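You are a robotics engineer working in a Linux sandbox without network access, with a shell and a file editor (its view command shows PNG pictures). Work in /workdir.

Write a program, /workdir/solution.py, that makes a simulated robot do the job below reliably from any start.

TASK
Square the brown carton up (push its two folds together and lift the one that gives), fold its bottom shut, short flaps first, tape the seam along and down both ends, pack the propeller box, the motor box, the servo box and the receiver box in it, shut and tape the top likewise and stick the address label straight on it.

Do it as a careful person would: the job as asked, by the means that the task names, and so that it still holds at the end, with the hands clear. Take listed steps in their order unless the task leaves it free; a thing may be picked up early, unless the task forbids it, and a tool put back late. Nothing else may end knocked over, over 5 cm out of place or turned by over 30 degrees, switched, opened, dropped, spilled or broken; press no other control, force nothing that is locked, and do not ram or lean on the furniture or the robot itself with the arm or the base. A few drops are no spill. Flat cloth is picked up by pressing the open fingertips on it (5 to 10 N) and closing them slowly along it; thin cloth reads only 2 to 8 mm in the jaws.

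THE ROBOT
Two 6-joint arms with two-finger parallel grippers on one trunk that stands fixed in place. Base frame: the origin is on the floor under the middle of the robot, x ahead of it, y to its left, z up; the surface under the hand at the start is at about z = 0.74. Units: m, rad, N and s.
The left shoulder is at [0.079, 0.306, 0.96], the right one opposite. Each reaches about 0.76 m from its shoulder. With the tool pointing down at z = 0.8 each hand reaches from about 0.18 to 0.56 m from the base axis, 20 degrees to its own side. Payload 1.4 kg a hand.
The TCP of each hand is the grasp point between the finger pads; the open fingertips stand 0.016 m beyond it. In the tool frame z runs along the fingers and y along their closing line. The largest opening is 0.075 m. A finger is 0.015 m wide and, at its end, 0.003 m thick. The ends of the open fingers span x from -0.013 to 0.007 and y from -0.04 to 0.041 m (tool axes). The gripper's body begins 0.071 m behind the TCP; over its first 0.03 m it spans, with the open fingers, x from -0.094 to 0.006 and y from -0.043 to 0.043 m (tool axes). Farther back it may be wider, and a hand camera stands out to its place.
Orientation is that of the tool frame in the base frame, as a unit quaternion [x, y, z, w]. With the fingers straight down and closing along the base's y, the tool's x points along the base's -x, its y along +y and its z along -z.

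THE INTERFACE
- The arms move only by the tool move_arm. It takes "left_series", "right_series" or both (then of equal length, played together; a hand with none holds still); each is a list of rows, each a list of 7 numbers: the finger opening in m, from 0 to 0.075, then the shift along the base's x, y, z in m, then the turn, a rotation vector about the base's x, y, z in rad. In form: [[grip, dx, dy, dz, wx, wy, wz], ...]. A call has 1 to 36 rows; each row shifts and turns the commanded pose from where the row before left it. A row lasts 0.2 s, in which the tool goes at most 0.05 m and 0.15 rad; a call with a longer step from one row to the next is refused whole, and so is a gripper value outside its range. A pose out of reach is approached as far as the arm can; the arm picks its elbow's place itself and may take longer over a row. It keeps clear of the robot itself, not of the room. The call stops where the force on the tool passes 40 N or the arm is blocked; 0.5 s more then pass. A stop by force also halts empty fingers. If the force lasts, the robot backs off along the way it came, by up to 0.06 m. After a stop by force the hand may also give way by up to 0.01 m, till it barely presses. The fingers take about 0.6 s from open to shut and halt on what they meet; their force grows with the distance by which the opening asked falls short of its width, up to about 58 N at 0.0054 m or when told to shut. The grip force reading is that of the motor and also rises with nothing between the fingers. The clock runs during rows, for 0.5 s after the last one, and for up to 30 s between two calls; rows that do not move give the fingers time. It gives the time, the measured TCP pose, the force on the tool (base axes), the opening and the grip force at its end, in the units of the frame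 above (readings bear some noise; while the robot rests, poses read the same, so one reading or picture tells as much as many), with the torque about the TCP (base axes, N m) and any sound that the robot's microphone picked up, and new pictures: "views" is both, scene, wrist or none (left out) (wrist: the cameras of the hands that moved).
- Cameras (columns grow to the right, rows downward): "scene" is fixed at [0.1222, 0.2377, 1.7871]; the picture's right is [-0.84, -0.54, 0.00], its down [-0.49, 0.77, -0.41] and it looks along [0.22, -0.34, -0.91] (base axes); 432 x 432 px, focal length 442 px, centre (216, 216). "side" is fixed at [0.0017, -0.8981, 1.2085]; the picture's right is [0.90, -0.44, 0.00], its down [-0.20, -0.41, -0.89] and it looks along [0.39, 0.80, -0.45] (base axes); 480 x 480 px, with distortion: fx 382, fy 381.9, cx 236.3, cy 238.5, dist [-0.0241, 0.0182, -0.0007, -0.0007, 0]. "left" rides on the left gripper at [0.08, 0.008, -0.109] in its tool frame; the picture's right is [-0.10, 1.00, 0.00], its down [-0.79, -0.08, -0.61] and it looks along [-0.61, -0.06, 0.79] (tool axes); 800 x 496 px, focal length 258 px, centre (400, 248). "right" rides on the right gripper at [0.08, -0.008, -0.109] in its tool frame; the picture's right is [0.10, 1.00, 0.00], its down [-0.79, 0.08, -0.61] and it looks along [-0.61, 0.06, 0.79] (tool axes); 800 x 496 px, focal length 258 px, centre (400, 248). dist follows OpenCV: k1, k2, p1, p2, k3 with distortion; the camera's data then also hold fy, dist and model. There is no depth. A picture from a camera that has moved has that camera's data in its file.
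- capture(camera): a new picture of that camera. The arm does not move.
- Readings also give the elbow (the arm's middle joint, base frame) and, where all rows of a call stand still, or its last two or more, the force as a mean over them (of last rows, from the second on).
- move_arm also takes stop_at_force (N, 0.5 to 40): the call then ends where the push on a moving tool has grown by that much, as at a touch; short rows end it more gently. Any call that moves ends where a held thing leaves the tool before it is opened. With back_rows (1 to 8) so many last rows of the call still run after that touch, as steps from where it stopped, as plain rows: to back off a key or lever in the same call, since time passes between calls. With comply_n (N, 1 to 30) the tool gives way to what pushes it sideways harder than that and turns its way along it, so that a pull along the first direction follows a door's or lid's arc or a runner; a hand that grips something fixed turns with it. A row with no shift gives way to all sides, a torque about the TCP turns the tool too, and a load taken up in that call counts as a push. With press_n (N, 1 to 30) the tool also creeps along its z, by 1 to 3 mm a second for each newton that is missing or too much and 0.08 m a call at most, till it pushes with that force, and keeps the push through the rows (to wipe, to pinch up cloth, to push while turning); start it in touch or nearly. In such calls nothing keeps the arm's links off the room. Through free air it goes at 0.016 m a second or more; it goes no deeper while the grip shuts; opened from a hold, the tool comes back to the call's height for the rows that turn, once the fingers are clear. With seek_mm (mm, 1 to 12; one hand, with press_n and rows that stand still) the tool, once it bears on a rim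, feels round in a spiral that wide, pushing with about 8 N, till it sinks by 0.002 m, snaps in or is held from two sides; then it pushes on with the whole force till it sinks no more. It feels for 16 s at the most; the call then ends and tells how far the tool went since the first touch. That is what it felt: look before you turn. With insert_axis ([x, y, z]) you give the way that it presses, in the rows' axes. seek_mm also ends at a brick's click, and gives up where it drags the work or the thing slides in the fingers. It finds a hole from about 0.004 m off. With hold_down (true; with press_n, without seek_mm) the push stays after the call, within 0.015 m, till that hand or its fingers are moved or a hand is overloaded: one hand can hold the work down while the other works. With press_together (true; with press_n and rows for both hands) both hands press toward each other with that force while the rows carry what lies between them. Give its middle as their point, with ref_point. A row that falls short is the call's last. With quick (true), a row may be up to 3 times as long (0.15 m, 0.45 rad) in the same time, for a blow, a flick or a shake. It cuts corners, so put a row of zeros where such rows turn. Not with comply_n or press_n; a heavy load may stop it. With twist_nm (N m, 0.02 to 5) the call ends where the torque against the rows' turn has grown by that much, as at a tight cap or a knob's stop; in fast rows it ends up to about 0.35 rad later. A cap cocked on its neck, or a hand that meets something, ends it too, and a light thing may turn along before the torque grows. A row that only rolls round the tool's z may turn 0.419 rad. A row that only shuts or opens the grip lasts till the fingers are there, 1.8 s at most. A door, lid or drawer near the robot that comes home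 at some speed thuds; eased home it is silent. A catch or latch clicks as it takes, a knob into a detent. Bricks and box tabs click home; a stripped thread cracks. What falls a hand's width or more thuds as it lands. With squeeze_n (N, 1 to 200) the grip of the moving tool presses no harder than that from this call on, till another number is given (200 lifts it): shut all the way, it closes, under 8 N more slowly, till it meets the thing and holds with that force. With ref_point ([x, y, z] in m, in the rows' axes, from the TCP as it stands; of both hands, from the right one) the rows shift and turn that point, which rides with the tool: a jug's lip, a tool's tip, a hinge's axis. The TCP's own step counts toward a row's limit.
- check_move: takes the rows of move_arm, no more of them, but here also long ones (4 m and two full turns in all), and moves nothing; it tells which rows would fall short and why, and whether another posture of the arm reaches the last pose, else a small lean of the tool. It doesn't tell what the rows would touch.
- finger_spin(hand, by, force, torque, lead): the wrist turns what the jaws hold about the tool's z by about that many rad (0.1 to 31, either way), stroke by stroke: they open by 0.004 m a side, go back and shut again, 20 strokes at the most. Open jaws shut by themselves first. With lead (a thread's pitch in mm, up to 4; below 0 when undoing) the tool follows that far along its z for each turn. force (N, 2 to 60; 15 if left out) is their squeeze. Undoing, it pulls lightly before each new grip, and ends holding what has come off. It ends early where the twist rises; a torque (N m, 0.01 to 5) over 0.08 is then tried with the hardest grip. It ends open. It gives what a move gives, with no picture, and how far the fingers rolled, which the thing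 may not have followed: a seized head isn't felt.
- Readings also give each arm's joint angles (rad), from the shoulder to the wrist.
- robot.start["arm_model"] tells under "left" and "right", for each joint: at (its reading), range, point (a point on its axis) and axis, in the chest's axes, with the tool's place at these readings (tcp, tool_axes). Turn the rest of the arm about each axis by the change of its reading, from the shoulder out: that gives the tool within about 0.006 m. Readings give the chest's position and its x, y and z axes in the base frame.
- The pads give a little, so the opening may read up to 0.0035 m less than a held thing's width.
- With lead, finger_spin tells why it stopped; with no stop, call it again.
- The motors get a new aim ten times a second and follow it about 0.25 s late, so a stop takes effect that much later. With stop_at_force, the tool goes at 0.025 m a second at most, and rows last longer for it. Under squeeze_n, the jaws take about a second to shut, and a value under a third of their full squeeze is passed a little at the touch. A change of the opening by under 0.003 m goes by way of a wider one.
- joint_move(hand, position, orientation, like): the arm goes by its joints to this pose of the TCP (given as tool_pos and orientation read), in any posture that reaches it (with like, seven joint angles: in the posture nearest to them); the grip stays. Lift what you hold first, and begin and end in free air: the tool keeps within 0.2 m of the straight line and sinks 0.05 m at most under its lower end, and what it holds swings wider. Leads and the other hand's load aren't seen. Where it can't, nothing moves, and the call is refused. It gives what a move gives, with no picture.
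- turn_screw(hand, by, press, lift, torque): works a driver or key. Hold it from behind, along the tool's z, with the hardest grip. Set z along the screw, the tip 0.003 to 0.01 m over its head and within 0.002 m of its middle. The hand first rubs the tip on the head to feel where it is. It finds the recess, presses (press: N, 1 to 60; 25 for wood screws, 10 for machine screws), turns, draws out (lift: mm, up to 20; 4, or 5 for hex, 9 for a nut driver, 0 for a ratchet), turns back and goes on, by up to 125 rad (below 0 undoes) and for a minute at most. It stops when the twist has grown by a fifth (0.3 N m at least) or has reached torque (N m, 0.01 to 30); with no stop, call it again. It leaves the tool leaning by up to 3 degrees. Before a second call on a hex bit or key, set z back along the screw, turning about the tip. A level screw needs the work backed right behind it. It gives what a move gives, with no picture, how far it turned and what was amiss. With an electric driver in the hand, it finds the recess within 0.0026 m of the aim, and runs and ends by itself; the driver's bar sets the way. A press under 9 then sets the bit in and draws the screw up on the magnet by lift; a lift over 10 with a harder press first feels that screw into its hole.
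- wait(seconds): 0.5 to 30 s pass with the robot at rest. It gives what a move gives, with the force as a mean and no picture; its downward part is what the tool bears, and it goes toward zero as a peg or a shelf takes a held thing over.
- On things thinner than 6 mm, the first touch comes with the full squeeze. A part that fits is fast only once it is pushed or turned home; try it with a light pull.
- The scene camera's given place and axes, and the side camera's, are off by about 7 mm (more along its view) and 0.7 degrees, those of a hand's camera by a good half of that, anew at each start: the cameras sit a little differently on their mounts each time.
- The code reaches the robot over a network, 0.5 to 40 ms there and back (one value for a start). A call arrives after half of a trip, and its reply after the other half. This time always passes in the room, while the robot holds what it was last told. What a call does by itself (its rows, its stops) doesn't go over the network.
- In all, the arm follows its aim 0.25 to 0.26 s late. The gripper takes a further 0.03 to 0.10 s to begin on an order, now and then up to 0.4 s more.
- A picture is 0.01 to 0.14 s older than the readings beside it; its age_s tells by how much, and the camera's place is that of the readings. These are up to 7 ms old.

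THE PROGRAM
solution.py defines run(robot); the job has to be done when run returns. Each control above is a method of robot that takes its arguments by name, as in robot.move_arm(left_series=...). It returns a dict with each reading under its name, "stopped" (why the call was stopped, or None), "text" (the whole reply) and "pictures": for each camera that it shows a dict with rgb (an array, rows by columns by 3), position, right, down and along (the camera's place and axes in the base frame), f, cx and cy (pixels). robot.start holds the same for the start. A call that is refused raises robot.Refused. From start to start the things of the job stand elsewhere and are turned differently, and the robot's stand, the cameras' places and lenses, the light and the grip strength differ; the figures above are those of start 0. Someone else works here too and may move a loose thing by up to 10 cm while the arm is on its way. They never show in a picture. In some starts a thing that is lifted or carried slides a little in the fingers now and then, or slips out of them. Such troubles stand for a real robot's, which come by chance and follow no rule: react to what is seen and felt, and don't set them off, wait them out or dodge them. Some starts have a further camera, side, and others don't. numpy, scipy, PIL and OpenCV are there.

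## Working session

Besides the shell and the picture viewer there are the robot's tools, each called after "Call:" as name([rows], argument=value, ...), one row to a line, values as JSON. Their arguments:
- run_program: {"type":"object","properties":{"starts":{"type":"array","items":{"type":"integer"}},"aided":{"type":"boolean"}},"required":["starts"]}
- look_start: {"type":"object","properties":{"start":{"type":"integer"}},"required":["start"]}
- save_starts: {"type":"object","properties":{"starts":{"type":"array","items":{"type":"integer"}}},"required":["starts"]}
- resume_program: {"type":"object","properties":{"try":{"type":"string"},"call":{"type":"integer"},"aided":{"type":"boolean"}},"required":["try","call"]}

Start 0 reads:
t: 0.0
left_tool_pos: [0.2968, 0.3963, 0.9559]
left_orientation: [-0.005, 1.0, 0.003, -0.005]
left_force: [0.3, 0.1, 0.3]
left_moment: [0.0, 0.06, 0.01]
left_finger_gap: 0.0749
left_grip_force: 0.1
left_joint angles: [-0.326, 0.108, 0.0, 1.81, 1.234, 1.58, -0.316]
left_elbow: [0.1068, 0.3155, 1.2201]
right_tool_pos: [0.2953, -0.2623, 0.9585]
right_orientation: [-0.004, 1.0, 0.004, 0.002]
right_force: [-0.8, -0.4, -0.3]
right_moment: [0.01, -0.01, -0.02]
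right_finger_gap: 0.075
right_grip_force: 0.0
right_joint angles: [0.131, 0.037, 0.0, 1.873, 1.227, 1.564, 0.124]
right_elbow: [0.0911, -0.2962, 1.2258]
chest position: [-0.0001, -0.0001, 0.9602]
chest axes: [[1.0, 0.0, 0.0], [0.0, 1.0, 0.0], [0.0, 0.0, 1.0]]
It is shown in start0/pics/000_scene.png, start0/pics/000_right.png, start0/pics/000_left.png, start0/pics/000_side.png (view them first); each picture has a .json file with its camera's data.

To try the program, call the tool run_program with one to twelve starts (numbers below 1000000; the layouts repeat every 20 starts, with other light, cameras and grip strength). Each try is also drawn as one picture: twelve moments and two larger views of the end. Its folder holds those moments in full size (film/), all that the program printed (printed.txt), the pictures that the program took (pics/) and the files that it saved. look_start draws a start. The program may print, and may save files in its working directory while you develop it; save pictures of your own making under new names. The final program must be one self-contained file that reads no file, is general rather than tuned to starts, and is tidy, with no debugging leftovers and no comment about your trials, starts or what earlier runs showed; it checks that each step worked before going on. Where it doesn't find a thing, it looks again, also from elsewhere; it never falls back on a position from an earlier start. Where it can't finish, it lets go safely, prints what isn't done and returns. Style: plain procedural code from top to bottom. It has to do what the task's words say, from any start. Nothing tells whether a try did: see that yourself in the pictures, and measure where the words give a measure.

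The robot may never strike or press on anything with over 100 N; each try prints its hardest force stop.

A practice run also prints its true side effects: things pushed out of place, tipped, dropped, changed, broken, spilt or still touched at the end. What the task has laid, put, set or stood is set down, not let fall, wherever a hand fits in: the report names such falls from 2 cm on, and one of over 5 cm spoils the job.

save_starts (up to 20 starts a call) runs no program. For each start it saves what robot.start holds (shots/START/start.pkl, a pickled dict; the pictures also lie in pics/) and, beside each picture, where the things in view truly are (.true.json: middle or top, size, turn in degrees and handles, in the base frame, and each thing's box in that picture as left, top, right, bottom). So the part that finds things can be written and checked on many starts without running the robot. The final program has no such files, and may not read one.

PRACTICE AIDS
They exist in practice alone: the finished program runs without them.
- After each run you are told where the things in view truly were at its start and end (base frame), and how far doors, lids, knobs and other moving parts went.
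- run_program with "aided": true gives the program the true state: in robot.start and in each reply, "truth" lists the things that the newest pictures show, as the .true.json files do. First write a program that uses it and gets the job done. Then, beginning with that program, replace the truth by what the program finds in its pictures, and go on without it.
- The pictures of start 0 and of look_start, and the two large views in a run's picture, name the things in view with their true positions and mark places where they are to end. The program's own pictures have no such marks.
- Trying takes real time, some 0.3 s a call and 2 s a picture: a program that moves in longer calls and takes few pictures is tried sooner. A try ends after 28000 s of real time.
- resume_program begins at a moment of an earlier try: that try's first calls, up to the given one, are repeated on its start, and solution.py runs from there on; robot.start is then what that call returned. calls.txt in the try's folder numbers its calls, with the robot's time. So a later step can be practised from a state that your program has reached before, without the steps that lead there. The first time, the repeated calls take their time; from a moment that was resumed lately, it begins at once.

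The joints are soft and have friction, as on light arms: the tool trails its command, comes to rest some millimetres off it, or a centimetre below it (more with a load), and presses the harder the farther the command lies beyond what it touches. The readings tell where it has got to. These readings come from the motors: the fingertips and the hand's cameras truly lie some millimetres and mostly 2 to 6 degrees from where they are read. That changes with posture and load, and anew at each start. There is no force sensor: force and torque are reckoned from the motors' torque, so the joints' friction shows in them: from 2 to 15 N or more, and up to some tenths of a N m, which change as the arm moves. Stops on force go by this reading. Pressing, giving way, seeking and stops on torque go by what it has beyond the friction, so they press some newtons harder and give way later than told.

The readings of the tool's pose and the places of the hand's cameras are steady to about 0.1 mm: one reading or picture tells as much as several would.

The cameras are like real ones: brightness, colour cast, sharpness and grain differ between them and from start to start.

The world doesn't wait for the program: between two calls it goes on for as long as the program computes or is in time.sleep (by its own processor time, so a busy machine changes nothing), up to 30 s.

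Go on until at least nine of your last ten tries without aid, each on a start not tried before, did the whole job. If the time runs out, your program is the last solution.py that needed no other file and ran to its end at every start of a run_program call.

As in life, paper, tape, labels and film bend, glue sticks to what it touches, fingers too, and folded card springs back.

```bash
cd /workdir; ls -laR . | head -60; nproc; free -g; python3 -V; pip list 2>/dev/null
```

```text
.:
total 16
drwxr-xr-x  4 agent agent 4096 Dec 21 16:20 .
drwxr-xr-x 22 root  root  4096 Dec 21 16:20 ..
drwxr-xr-x  2 agent agent 4096 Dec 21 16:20 pics
drwxr-xr-x  3 agent agent 4096 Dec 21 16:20 start0

./pics:
total 8
drwxr-xr-x 2 agent agent 4096 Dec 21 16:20 .
drwxr-xr-x 4 agent agent 4096 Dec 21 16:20 ..

./start0:
total 12
drwxr-xr-x 3 agent agent 4096 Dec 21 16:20 .
drwxr-xr-x 4 agent agent 4096 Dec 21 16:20 ..
drwxr-xr-x 2 agent agent 4096 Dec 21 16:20 pics

./start0/pics:
total 1540
drwxr-xr-x 2 agent agent   4096 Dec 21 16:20 .
drwxr-xr-x 3 agent agent   4096 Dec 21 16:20 ..
-rw-r--r-- 1 agent agent    196 Jan  1  1970 000_left.json
-rw-r--r-- 1 agent agent 509403 Jan  1  1970 000_left.png
-rw-r--r-- 1 agent agent    199 Jan  1  1970 000_right.json
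-rw-r--r-- 1 agent agent 462548 Jan  1  1970 000_right.png
-rw-r--r-- 1 agent agent    199 Jan  1  1970 000_scene.json
-rw-r--r-- 1 agent agent 268940 Jan  1  1970 000_scene.png
-rw-r--r-- 1 agent agent    277 Jan  1  1970 000_side.json
-rw-r--r-- 1 agent agent 303637 Jan  1  1970 000_side.png
2
               total        used        free      shared  buff/cache   available
Mem:               3           0           3           0           0           3
Swap:              0           0           0
Python 3.13.15
```

View /workdir/start0/pics/000_scene.png

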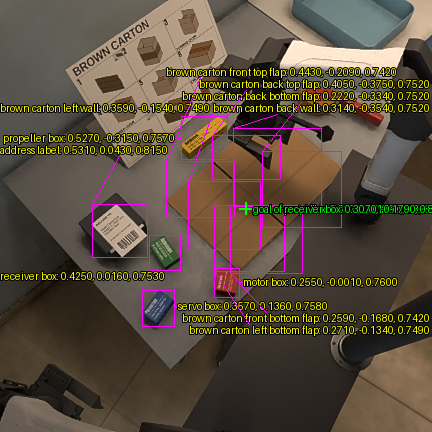

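View /workdir/start0/pics/000_right.png

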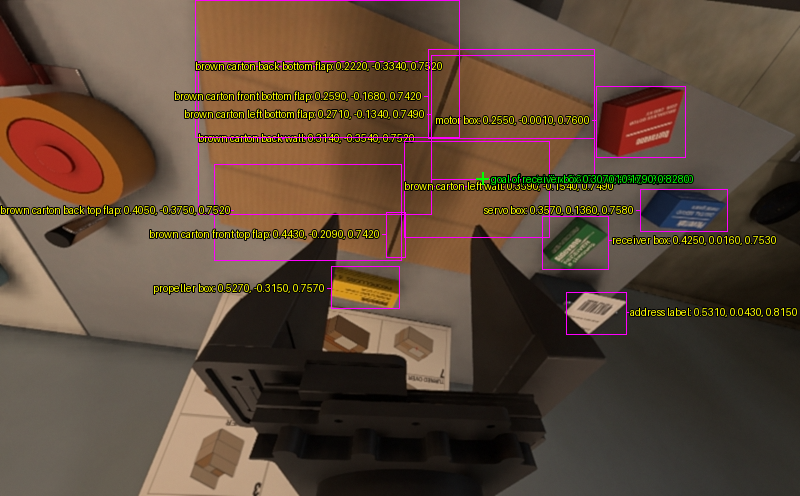

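View /workdir/start0/pics/000_left.png

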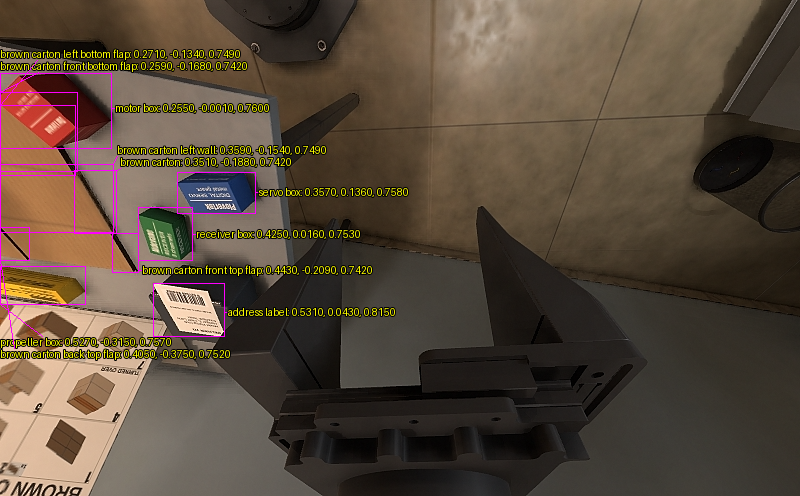

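View /workdir/start0/pics/000_side.png

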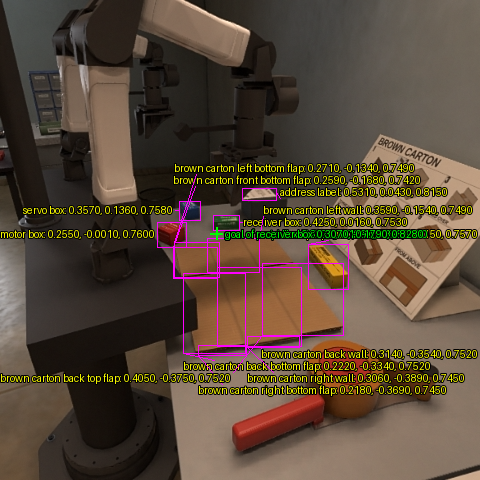

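Call:
save_starts(starts=[0,1,2,3,4,5,6,7,8,9,10,11,12,13,14,15,16,17,18,19])

```text
shots/0: start.pkl, pics/000_scene.true.json, pics/000_right.true.json, pics/000_left.true.json, pics/000_side.true.json
shots/1: start.pkl, pics/000_scene.true.json, pics/000_right.true.json, pics/000_left.true.json, pics/000_side.true.json
shots/2: start.pkl, pics/000_scene.true.json, pics/000_right.true.json, pics/000_left.true.json, pics/000_side.true.json
shots/3: start.pkl, pics/000_scene.true.json, pics/000_right.true.json, pics/000_left.true.json, pics/000_side.true.json
shots/4: start.pkl, pics/000_scene.true.json, pics/000_right.true.json, pics/000_left.true.json, pics/000_side.true.json
shots/5: start.pkl, pics/000_scene.true.json, pics/000_right.true.json, pics/000_left.true.json, pics/000_side.true.json
shots/6: start.pkl, pics/000_scene.true.json, pics/000_right.true.json, pics/000_left.true.json, pics/000_side.true.json
shots/7: start.pkl, pics/000_scene.true.json, pics/000_right.true.json, pics/000_left.true.json, pics/000_side.true.json
shots/8: start.pkl, pics/000_scene.true.json, pics/000_right.true.json, pics/000_left.true.json, pics/000_side.true.json
shots/9: start.pkl, pics/000_scene.true.json, pics/000_right.true.json, pics/000_left.true.json, pics/000_side.true.json
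shots/10: start.pkl, pics/000_scene.true.json, pics/000_right.true.json, pics/000_left.true.json, pics/000_side.true.json
shots/11: start.pkl, pics/000_scene.true.json, pics/000_right.true.json, pics/000_left.true.json, pics/000_side.true.json
shots/12: start.pkl, pics/000_scene.true.json, pics/000_right.true.json, pics/000_left.true.json, pics/000_side.true.json
shots/13: start.pkl, pics/000_scene.true.json, pics/000_right.true.json, pics/000_left.true.json, pics/000_side.true.json
shots/14: start.pkl, pics/000_scene.true.json, pics/000_right.true.json, pics/000_left.true.json, pics/000_side.true.json
shots/15: start.pkl, pics/000_scene.true.json, pics/000_right.true.json, pics/000_left.true.json, pics/000_side.true.json
shots/16: start.pkl, pics/000_scene.true.json, pics/000_right.true.json, pics/000_left.true.json, pics/000_side.true.json
shots/17: start.pkl, pics/000_scene.true.json, pics/000_right.true.json, pics/000_left.true.json, pics/000_side.true.json
shots/18: start.pkl, pics/000_scene.true.json, pics/000_right.true.json, pics/000_left.true.json, pics/000_side.true.json
shots/19: start.pkl, pics/000_scene.true.json, pics/000_right.true.json, pics/000_left.true.json, pics/000_side.true.json
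```

```bash
cd /workdir; cat start0/pics/*.json; python3 -c "
import numpy, scipy, PIL, cv2; print(numpy.__version__, scipy.__version__, PIL.__version__, cv2.__version__)"; python3 -c "import matplotlib"; python3 -c "import mujoco"; which gcc g++
```

```text
{"position": [0.2172, 0.4025, 1.0662], "right": [0.0878, 0.9961, 0.0036], "down": [0.7945, -0.0722, 0.603], "along": [0.6009, -0.05, -0.7978], "f": 258.0, "cx": 400.0, "cy": 248.0, "age_s": 0.048}{"position": [0.2138, -0.2722, 1.0676], "right": [-0.1033, 0.9946, 0.0073], "down": [0.7839, 0.0769, 0.6161], "along": [0.6122, 0.0693, -0.7877], "f": 258.0, "cx": 400.0, "cy": 248.0, "age_s": 0.048}{"position": [0.1222, 0.2377, 1.7871], "right": [-0.8424, -0.5388, 0.0], "down": [-0.4917, 0.7687, -0.4092], "along": [0.2205, -0.3447, -0.9125], "f": 442.2, "cx": 216.0, "cy": 216.0, "age_s": 0.021}{"position": [0.0017, -0.8981, 1.2085], "right": [0.8976, -0.4409, 0.0], "down": [-0.1993, -0.4057, -0.892], "along": [0.3933, 0.8007, -0.452], "f": 382.0, "cx": 236.3, "cy": 238.5, "fy": 381.9, "dist": [-0.0241, 0.0182, -0.0007, -0.0007, 0], "model": "radial", "age_s": 0.054}2.3.5 1.16.1 12.3.0 4.12.0Traceback (most recent call last):
  File "<string>", line 1, in <module>
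    import matplotlib
ModuleNotFoundError: No module named 'matplotlib'
which: no gcc in (/usr/local/sbin:/usr/local/bin:/usr/sbin:/usr/bin:/sbin:/bin)
which: no g++ in (/usr/local/sbin:/usr/local/bin:/usr/sbin:/usr/bin:/sbin:/bin)
```

```bash
cd /workdir; ls shots/0 shots/0/pics; for f in shots/0/pics/*.true.json; do echo $f; cat $f; echo; done; python3 -c "
import pickle
d=pickle.load(open('shots/0/start.pkl','rb'))
for k,v in d.items():
    if k=='pictures':
        for c,p in v.items(): print(c,{a:(b if a!='rgb' else b.shape) for a,b in p.items()})
    else: print(k,repr(v))
"
```

```text
shots/0:
pics
start.pkl

shots/0/pics:
000_left.json
000_left.png
000_left.true.json
000_right.json
000_right.png
000_right.true.json
000_scene.json
000_scene.png
000_scene.true.json
000_side.json
000_side.png
000_side.true.json
shots/0/pics/000_left.true.json
{"time_s": 0.0, "things": [{"name": "brown carton", "centre": [0.351, -0.188, 0.742], "size": [0.24, 0.101, 0.004], "yaw": -103.0, "tilt": 0, "foot_top_z": [0.74, 0.743], "box": [74, 170, 116, 233]}, {"name": "propeller box", "centre": [0.527, -0.315, 0.757], "size": [0.14, 0.036, 0.034], "yaw": -105.0, "tilt": 0, "foot_top_z": [0.74, 0.774], "box": [0, 266, 85, 304]}, {"name": "brown carton inside", "top": [0.307, -0.179, 0.828], "size": [0.228, 0.158], "yaw": -103.0}, {"name": "motor box", "centre": [0.255, -0.001, 0.76], "size": [0.052, 0.052, 0.04], "yaw": -68.0, "tilt": 0, "foot_top_z": [0.74, 0.78], "box": [0, 73, 111, 148]}, {"name": "servo box", "centre": [0.357, 0.136, 0.758], "size": [0.066, 0.042, 0.036], "yaw": -91.0, "tilt": 0, "foot_top_z": [0.74, 0.776], "box": [177, 172, 255, 213]}, {"name": "receiver box", "centre": [0.425, 0.016, 0.753], "size": [0.072, 0.044, 0.026], "yaw": 159.0, "tilt": 0, "foot_top_z":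 [0.74, 0.766], "box": [138, 207, 192, 260]}, {"name": "address label", "centre": [0.531, 0.043, 0.815], "size": [0.076, 0.114, 0.0], "yaw": -103.0, "tilt": 0, "foot_top_z": [0.814, 0.816], "box": [153, 283, 224, 336]}, {"name": "brown carton back wall", "centre": [0.314, -0.354, 0.752], "moves": "turns", "axis": [-0.98, 0.22, 0.0], "pivot": [0.287, -0.471, 0.75], "now": 178.0, "shut_open": [90.0, 0.0]}, {"name": "brown carton back bottom flap", "centre": [0.222, -0.334, 0.752], "handles": [[0.18, -0.364, 0.752]], "moves": "turns", "axis": [-0.22, -0.98, 0.0], "pivot": [0.264, -0.343, 0.752], "now": 0.0, "shut_open": [90.0, 0.0]}, {"name": "brown carton front bottom flap", "centre": [0.259, -0.168, 0.742], "handles": [[0.234, -0.122, 0.742]], "moves": "turns", "axis": [0.22, 0.98, 0.0], "pivot": [0.302, -0.177, 0.742], "now": 0.0, "shut_open": [90.0, 0.0], "box": [0, 92, 77, 171]}, {"name": "brown carton left wall", "centre": [0.359, -0.154, 0.749], "moves": "turns", "axis": [-0.98, 0.22, 0.0], "pivot": [0.34, -0.237, 0.75], "now": 2.0, "shut_open": [90.0, 0.0], "box": [0, 164, 113, 232]}, {"name": "brown carton left bottom flap", "centre": [0.271, -0.134, 0.749], "handles": [[0.231, -0.153, 0.75]], "moves": "turns", "axis": [-0.22, -0.97, 0.03], "pivot": [0.313, -0.144, 0.749], "now": 0.0, "shut_open": [90.0, 0.0], "box": [0, 105, 75, 175]}, {"name": "brown carton right wall", "centre": [0.306, -0.389, 0.745], "moves": "turns", "axis": [-0.98, 0.22, 0.0], "pivot": [0.325, -0.305, 0.743], "now": 2.0, "shut_open": [90.0, 0.0]}, {"name": "brown carton right bottom flap", "centre": [0.218, -0.369, 0.745], "handles": [[0.19, -0.334, 0.744]], "moves": "turns", "axis": [0.22, 0.97, -0.03], "pivot": [0.26, -0.378, 0.745], "now": -0.0, "shut_open": [90.0, 0.0]}, {"name": "brown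 carton back top flap", "centre": [0.405, -0.375, 0.752], "handles": [[0.439, -0.382, 0.752]], "moves": "turns", "axis": [0.22, 0.98, 0.0], "pivot": [0.363, -0.365, 0.752], "now": 0.0, "shut_open": [90.0, 0.0], "box": [0, 227, 29, 260]}, {"name": "brown carton front top flap", "centre": [0.443, -0.209, 0.742], "handles": [[0.476, -0.217, 0.742]], "moves": "turns", "axis": [-0.22, -0.98, 0.0], "pivot": [0.4, -0.2, 0.742], "now": 0.0, "shut_open": [90.0, 0.0], "box": [112, 233, 138, 272]}]}
shots/0/pics/000_right.true.json
{"time_s": 0.0, "things": [{"name": "brown carton", "centre": [0.351, -0.188, 0.742], "size": [0.24, 0.101, 0.004], "yaw": -103.0, "tilt": 0, "foot_top_z": [0.74, 0.743]}, {"name": "propeller box", "centre": [0.527, -0.315, 0.757], "size": [0.14, 0.036, 0.034], "yaw": -105.0, "tilt": 0, "foot_top_z": [0.74, 0.774], "box": [331, 266, 399, 308]}, {"name": "brown carton inside", "top": [0.307, -0.179, 0.828], "size": [0.228, 0.158], "yaw": -103.0}, {"name": "motor box", "centre": [0.255, -0.001, 0.76], "size": [0.052, 0.052, 0.04], "yaw": -68.0, "tilt": 0, "foot_top_z": [0.74, 0.78], "box": [596, 86, 685, 157]}, {"name": "servo box", "centre": [0.357, 0.136, 0.758], "size": [0.066, 0.042, 0.036], "yaw": -91.0, "tilt": 0, "foot_top_z": [0.74, 0.776], "box": [640, 189, 727, 231]}, {"name": "receiver box", "centre": [0.425, 0.016, 0.753], "size": [0.072, 0.044, 0.026], "yaw": 159.0, "tilt": 0, "foot_top_z": [0.74, 0.766], "box": [542, 216, 608, 269]}, {"name": "address label", "centre": [0.531, 0.043, 0.815], "size": [0.076, 0.114, 0.0], "yaw": -103.0, "tilt": 0, "foot_top_z": [0.814, 0.816], "box": [566, 292, 626, 334]}, {"name": "brown carton back wall", "centre": [0.314, -0.354, 0.752], "moves": "turns", "axis": [-0.98, 0.22, 0.0], "pivot": [0.287, -0.471,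 0.75], "now": 178.0, "shut_open": [90.0, 0.0], "box": [198, 61, 431, 214]}, {"name": "brown carton back bottom flap", "centre": [0.222, -0.334, 0.752], "handles": [[0.18, -0.364, 0.752]], "moves": "turns", "axis": [-0.22, -0.98, 0.0], "pivot": [0.264, -0.343, 0.752], "now": 0.0, "shut_open": [90.0, 0.0], "box": [195, 0, 459, 137]}, {"name": "brown carton front bottom flap", "centre": [0.259, -0.168, 0.742], "handles": [[0.234, -0.122, 0.742]], "moves": "turns", "axis": [0.22, 0.98, 0.0], "pivot": [0.302, -0.177, 0.742], "now": 0.0, "shut_open": [90.0, 0.0], "box": [428, 49, 594, 138]}, {"name": "brown carton left wall", "centre": [0.359, -0.154, 0.749], "moves": "turns", "axis": [-0.98, 0.22, 0.0], "pivot": [0.34, -0.237, 0.75], "now": 2.0, "shut_open": [90.0, 0.0], "box": [404, 141, 549, 237]}, {"name": "brown carton left bottom flap", "centre": [0.271, -0.134, 0.749], "handles": [[0.231, -0.153, 0.75]], "moves": "turns", "axis": [-0.22, -0.97, 0.03], "pivot": [0.313, -0.144, 0.749], "now": 0.0, "shut_open": [90.0, 0.0], "box": [431, 55, 594, 179]}, {"name": "brown carton right wall", "centre": [0.306, -0.389, 0.745], "moves": "turns", "axis": [-0.98, 0.22, 0.0], "pivot": [0.325, -0.305, 0.743], "now": 2.0, "shut_open": [90.0, 0.0]}, {"name": "brown carton right bottom flap", "centre": [0.218, -0.369, 0.745], "handles": [[0.19, -0.334, 0.744]], "moves": "turns", "axis": [0.22, 0.97, -0.03], "pivot": [0.26, -0.378, 0.745], "now": -0.0, "shut_open": [90.0, 0.0]}, {"name": "brown carton back top flap", "centre": [0.405, -0.375, 0.752], "handles": [[0.439, -0.382, 0.752]], "moves": "turns", "axis": [0.22, 0.98, 0.0], "pivot": [0.363, -0.365, 0.752], "now": 0.0, "shut_open": [90.0, 0.0], "box": [214, 164, 401, 260]}, {"name": "brown carton front top flap", "centre": [0.443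, -0.209, 0.742], "handles": [[0.476, -0.217, 0.742]], "moves": "turns", "axis": [-0.22, -0.98, 0.0], "pivot": [0.4, -0.2, 0.742], "now": 0.0, "shut_open": [90.0, 0.0], "box": [386, 212, 405, 257]}]}
shots/0/pics/000_scene.true.json
{"time_s": 0.0, "things": [{"name": "brown carton", "centre": [0.351, -0.188, 0.742], "size": [0.24, 0.101, 0.004], "yaw": -103.0, "tilt": 0, "foot_top_z": [0.74, 0.743]}, {"name": "propeller box", "centre": [0.527, -0.315, 0.757], "size": [0.14, 0.036, 0.034], "yaw": -105.0, "tilt": 0, "foot_top_z": [0.74, 0.774], "box": [181, 116, 227, 159]}, {"name": "brown carton inside", "top": [0.307, -0.179, 0.828], "size": [0.228, 0.158], "yaw": -103.0}, {"name": "motor box", "centre": [0.255, -0.001, 0.76], "size": [0.052, 0.052, 0.04], "yaw": -68.0, "tilt": 0, "foot_top_z": [0.74, 0.78], "box": [214, 268, 239, 297]}, {"name": "servo box", "centre": [0.357, 0.136, 0.758], "size": [0.066, 0.042, 0.036], "yaw": -91.0, "tilt": 0, "foot_top_z": [0.74, 0.776], "box": [142, 290, 174, 326]}, {"name": "receiver box", "centre": [0.425, 0.016, 0.753], "size": [0.072, 0.044, 0.026], "yaw": 159.0, "tilt": 0, "foot_top_z": [0.74, 0.766], "box": [149, 235, 180, 270]}, {"name": "address label", "centre": [0.531, 0.043, 0.815], "size": [0.076, 0.114, 0.0], "yaw": -103.0, "tilt": 0, "foot_top_z": [0.814, 0.816], "box": [92, 204, 147, 257]}, {"name": "brown carton back wall", "centre": [0.314, -0.354, 0.752], "moves": "turns", "axis": [-0.98, 0.22, 0.0], "pivot": [0.287, -0.471, 0.75], "now": 178.0, "shut_open": [90.0, 0.0], "box": [233, 128, 321, 206]}, {"name": "brown carton back bottom flap", "centre": [0.222, -0.334, 0.752], "handles": [[0.18, -0.364, 0.752]], "moves": "turns", "axis": [-0.22, -0.98, 0.0], "pivot": [0.264, -0.343, 0.752], "now": 0.0, "shut_open":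 [90.0, 0.0], "box": [262, 151, 341, 227]}, {"name": "brown carton front bottom flap", "centre": [0.259, -0.168, 0.742], "handles": [[0.234, -0.122, 0.742]], "moves": "turns", "axis": [0.22, 0.98, 0.0], "pivot": [0.302, -0.177, 0.742], "now": 0.0, "shut_open": [90.0, 0.0], "box": [230, 205, 302, 273]}, {"name": "brown carton left wall", "centre": [0.359, -0.154, 0.749], "moves": "turns", "axis": [-0.98, 0.22, 0.0], "pivot": [0.34, -0.237, 0.75], "now": 2.0, "shut_open": [90.0, 0.0], "box": [188, 181, 260, 249]}, {"name": "brown carton left bottom flap", "centre": [0.271, -0.134, 0.749], "handles": [[0.231, -0.153, 0.75]], "moves": "turns", "axis": [-0.22, -0.97, 0.03], "pivot": [0.313, -0.144, 0.749], "now": 0.0, "shut_open": [90.0, 0.0], "box": [214, 205, 284, 271]}, {"name": "brown carton right wall", "centre": [0.306, -0.389, 0.745], "moves": "turns", "axis": [-0.98, 0.22, 0.0], "pivot": [0.325, -0.305, 0.743], "now": 2.0, "shut_open": [90.0, 0.0]}, {"name": "brown carton right bottom flap", "centre": [0.218, -0.369, 0.745], "handles": [[0.19, -0.334, 0.744]], "moves": "turns", "axis": [0.22, 0.97, -0.03], "pivot": [0.26, -0.378, 0.745], "now": -0.0, "shut_open": [90.0, 0.0]}, {"name": "brown carton back top flap", "centre": [0.405, -0.375, 0.752], "handles": [[0.439, -0.382, 0.752]], "moves": "turns", "axis": [0.22, 0.98, 0.0], "pivot": [0.363, -0.365, 0.752], "now": 0.0, "shut_open": [90.0, 0.0], "box": [212, 135, 280, 179]}, {"name": "brown carton front top flap", "centre": [0.443, -0.209, 0.742], "handles": [[0.476, -0.217, 0.742]], "moves": "turns", "axis": [-0.22, -0.98, 0.0], "pivot": [0.4, -0.2, 0.742], "now": 0.0, "shut_open": [90.0, 0.0], "box": [166, 161, 234, 217]}]}
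shots/0/pics/000_side.true.json
{"time_s": 0.0, "things": [{"name": "brown carton", "centre": [0.351, -0.188, 0.742], "size": [0.24, 0.101, 0.004], "yaw": -103.0, "tilt": 0, "foot_top_z": [0.74, 0.743]}, {"name": "propeller box", "centre": [0.527, -0.315, 0.757], "size": [0.14, 0.036, 0.034], "yaw": -105.0, "tilt": 0, "foot_top_z": [0.74, 0.774], "box": [308, 244, 348, 289]}, {"name": "brown carton inside", "top": [0.307, -0.179, 0.828], "size": [0.228, 0.158], "yaw": -103.0}, {"name": "motor box", "centre": [0.255, -0.001, 0.76], "size": [0.052, 0.052, 0.04], "yaw": -68.0, "tilt": 0, "foot_top_z": [0.74, 0.78], "box": [157, 222, 186, 247]}, {"name": "servo box", "centre": [0.357, 0.136, 0.758], "size": [0.066, 0.042, 0.036], "yaw": -91.0, "tilt": 0, "foot_top_z": [0.74, 0.776], "box": [179, 201, 200, 220]}, {"name": "receiver box", "centre": [0.425, 0.016, 0.753], "size": [0.072, 0.044, 0.026], "yaw": 159.0, "tilt": 0, "foot_top_z": [0.74, 0.766], "box": [213, 215, 239, 230]}, {"name": "address label", "centre": [0.531, 0.043, 0.815], "size": [0.076, 0.114, 0.0], "yaw": -103.0, "tilt": 0, "foot_top_z": [0.814, 0.816], "box": [242, 188, 276, 200]}, {"name": "brown carton back wall", "centre": [0.314, -0.354, 0.752], "moves": "turns", "axis": [-0.98, 0.22, 0.0], "pivot": [0.287, -0.471, 0.75], "now": 178.0, "shut_open": [90.0, 0.0], "box": [217, 267, 301, 346]}, {"name": "brown carton back bottom flap", "centre": [0.222, -0.334, 0.752], "handles": [[0.18, -0.364, 0.752]], "moves": "turns", "axis": [-0.22, -0.98, 0.0], "pivot": [0.264, -0.343, 0.752], "now": 0.0, "shut_open": [90.0, 0.0], "box": [183, 273, 245, 353]}, {"name": "brown carton front bottom flap", "centre": [0.259, -0.168, 0.742], "handles": [[0.234, -0.122, 0.742]], "moves": "turns", "axis": [0.22, 0.98, 0.0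], "pivot": [0.302, -0.177, 0.742], "now": 0.0, "shut_open": [90.0, 0.0], "box": [173, 247, 217, 278]}, {"name": "brown carton left wall", "centre": [0.359, -0.154, 0.749], "moves": "turns", "axis": [-0.98, 0.22, 0.0], "pivot": [0.34, -0.237, 0.75], "now": 2.0, "shut_open": [90.0, 0.0], "box": [207, 238, 259, 272]}, {"name": "brown carton left bottom flap", "centre": [0.271, -0.134, 0.749], "handles": [[0.231, -0.153, 0.75]], "moves": "turns", "axis": [-0.22, -0.97, 0.03], "pivot": [0.313, -0.144, 0.749], "now": 0.0, "shut_open": [90.0, 0.0], "box": [174, 242, 219, 277]}, {"name": "brown carton right wall", "centre": [0.306, -0.389, 0.745], "moves": "turns", "axis": [-0.98, 0.22, 0.0], "pivot": [0.325, -0.305, 0.743], "now": 2.0, "shut_open": [90.0, 0.0], "box": [247, 336, 299, 347]}, {"name": "brown carton right bottom flap", "centre": [0.218, -0.369, 0.745], "handles": [[0.19, -0.334, 0.744]], "moves": "turns", "axis": [0.22, 0.97, -0.03], "pivot": [0.26, -0.378, 0.745], "now": -0.0, "shut_open": [90.0, 0.0], "box": [198, 345, 246, 355]}, {"name": "brown carton back top flap", "centre": [0.405, -0.375, 0.752], "handles": [[0.439, -0.382, 0.752]], "moves": "turns", "axis": [0.22, 0.98, 0.0], "pivot": [0.363, -0.365, 0.752], "now": 0.0, "shut_open": [90.0, 0.0], "box": [262, 263, 343, 335]}, {"name": "brown carton front top flap", "centre": [0.443, -0.209, 0.742], "handles": [[0.476, -0.217, 0.742]], "moves": "turns", "axis": [-0.22, -0.98, 0.0], "pivot": [0.4, -0.2, 0.742], "now": 0.0, "shut_open": [90.0, 0.0]}]}
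stopped None
text 't: 0.0\nleft_tool_pos: [0.2968, 0.3963, 0.9559]\nleft_orientation: [-0.005, 1.0, 0.003, -0.005]\nleft_force: [0.3, 0.1, 0.3]\nleft_moment: [0.0, 0.06, 0.01]\nleft_finger_gap: 0.0749\nleft_grip_force: 0.1\nleft_joint angles: [-0.326, 0.108, 0.0, 1.81, 1.234, 1.58, -0.316]\nleft_elbow: [0.1068, 0.3155, 1.2201]\nright_tool_pos: [0.2953, -0.2623, 0.9585]\nright_orientation: [-0.004, 1.0, 0.004, 0.002]\nright_force: [-0.8, -0.4, -0.3]\nright_moment: [0.01, -0.01, -0.02]\nright_finger_gap: 0.075\nright_grip_force: 0.0\nright_joint angles: [0.131, 0.037, 0.0, 1.873, 1.227, 1.564, 0.124]\nright_elbow: [0.0911, -0.2962, 1.2258]\nchest position: [-0.0001, -0.0001, 0.9602]\nchest axes: [[1.0, 0.0, 0.0], [0.0, 1.0, 0.0], [0.0, 0.0, 1.0]]'
t 0.0
left_tool_pos [0.2968, 0.3963, 0.9559]
left_orientation [-0.005, 1.0, 0.003, -0.005]
left_force [0.3, 0.1, 0.3]
left_moment [0.0, 0.06, 0.01]
left_finger_gap 0.0749
left_grip_force 0.1
left_joint angles [-0.326, 0.108, 0.0, 1.81, 1.234, 1.58, -0.316]
left_elbow [0.1068, 0.3155, 1.2201]
right_tool_pos [0.2953, -0.2623, 0.9585]
right_orientation [-0.004, 1.0, 0.004, 0.002]
right_force [-0.8, -0.4, -0.3]
right_moment [0.01, -0.01, -0.02]
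right_finger_gap 0.075
right_grip_force 0.0
right_joint angles [0.131, 0.037, 0.0, 1.873, 1.227, 1.564, 0.124]
right_elbow [0.0911, -0.2962, 1.2258]
chest position [-0.0001, -0.0001, 0.9602]
chest axes [[1.0, 0.0, 0.0], [0.0, 1.0, 0.0], [0.0, 0.0, 1.0]]
scene {'position': array([0.1222, 0.2377, 1.7871]), 'right': array([-0.8424, -0.5388,  0.    ]), 'down': array([-0.4917,  0.7687, -0.4092]), 'along': array([ 0.2205, -0.3447, -0.9125]), 'f': 442.2, 'cx': 216.0, 'cy': 216.0, 'age_s': 0.021, 'rgb': (432, 432, 3)}
right {'position': array([ 0.2138, -0.2722,  1.0676]), 'right': array([-0.1033,  0.9946,  0.0073]), 'down': array([0.7839, 0.0769, 0.6161]), 'along': array([ 0.6122,  0.0693, -0.7877]), 'f': 258.0, 'cx': 400.0, 'cy': 248.0, 'age_s': 0.048, 'rgb': (496, 800, 3)}
left {'position': array([0.2172, 0.4025, 1.0662]), 'right': array([0.0878, 0.9961, 0.0036]), 'down': array([ 0.7945, -0.0722,  0.603 ]), 'along': array([ 0.6009, -0.05  , -0.7978]), 'f': 258.0, 'cx': 400.0, 'cy': 248.0, 'age_s': 0.048, 'rgb': (496, 800, 3)}
side {'position': array([ 0.0017, -0.8981,  1.2085]), 'right': array([ 0.8976, -0.4409,  0.    ]), 'down': array([-0.1993, -0.4057, -0.892 ]), 'along': array([ 0.3933,  0.8007, -0.452 ]), 'f': 382.0, 'cx': 236.3, 'cy': 238.5, 'fy': 381.9, 'dist': array([-0.0241,  0.0182, -0.0007, -0.0007,  0.    ]), 'model': 'radial', 'age_s': 0.054, 'rgb': (480, 480, 3)}
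arm_model {'left': {'at': [-0.32725, 0.10786, 0.0, 1.80938, 1.23342, 1.57917, -0.31625], 'range': [[-2.58309, 3.01942], [-1.53589, 2.05949], [0.0, 0.0], [0.03491, 3.05433], [-1.53589, 1.53589], [0.03491, 3.10669], [-2.05949, 2.05949]], 'point': [[0.06, 0.3, -0.0409], [0.0789, 0.3064, 0.0], [0.0789, 0.3064, 0.0], [0.1059, 0.3155, 0.2625], [0.3434, 0.3962, 0.2357], [0.3801, 0.4087, 0.1613], [0.3423, 0.3961, 0.1264]], 'axis': [[0.0, 0.0, -1.0], [-0.3214, 0.9469, 0.0], [0.0, 0.0, 0.0], [-0.3214, 0.9469, 0.0], [-0.3214, 0.9469, 0.0], [0.9469, 0.3214, -0.0091], [0.0113, -0.0051, 0.9999]], 'slides': [False, False, False, False, False, False, False], 'tcp': [0.2968, 0.3963, -0.0041], 'tool_axes': [[-0.9999, -0.0109, 0.0113], [-0.0109, 0.9999, 0.0052], [-0.0113, 0.0051, -0.9999]]}, 'right': {'at': [0.13038, 0.0363, 0.0, 1.87326, 1.22697, 1.56294, 0.12374], 'range': [[-2.58309, 3.01942], [-1.53589, 2.05949], [0.0, 0.0], [0.03491, 3.05433], [-1.53589, 1.53589], [0.03491, 3.10669], [-2.05949, 2.05949]], 'point': [[0.06, -0.3, -0.0409], [0.0798, -0.2974, 0.0], [0.0798, -0.2974, 0.0], [0.0893, -0.2961, 0.2638], [0.3382, -0.2635, 0.239], [0.3777, -0.2583, 0.1652], [0.3387, -0.2632, 0.1297]], 'axis': [[0.0, 0.0, 1.0], [-0.13, 0.9915, 0.0], [0.0, 0.0, 0.0], [-0.13, 0.9915, 0.0], [-0.13, 0.9915, 0.0], [-0.9915, -0.13, -0.005], [0.004, 0.0084, -1.0]], 'slides': [False, False, False, False, False, False, False], 'tcp': [0.2952, -0.2624, -0.0015], 'tool_axes': [[-1.0, -0.0066, -0.004], [-0.0067, 0.9999, 0.0084], [0.004, 0.0084, -1.0]]}}
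```

```bash
cd /workdir; mkdir -p tmp; python3 -c "
from PIL import Image
for c in ['scene','side','right','left']:
    im=Image.open(f'shots/0/pics/000_{c}.png'); s=3 if c in('scene','side') else 2
    im.resize((im.width*s,im.height*s),Image.LANCZOS).save(f'tmp/s0_{c}.png')
"
```

```text
(no output)
```

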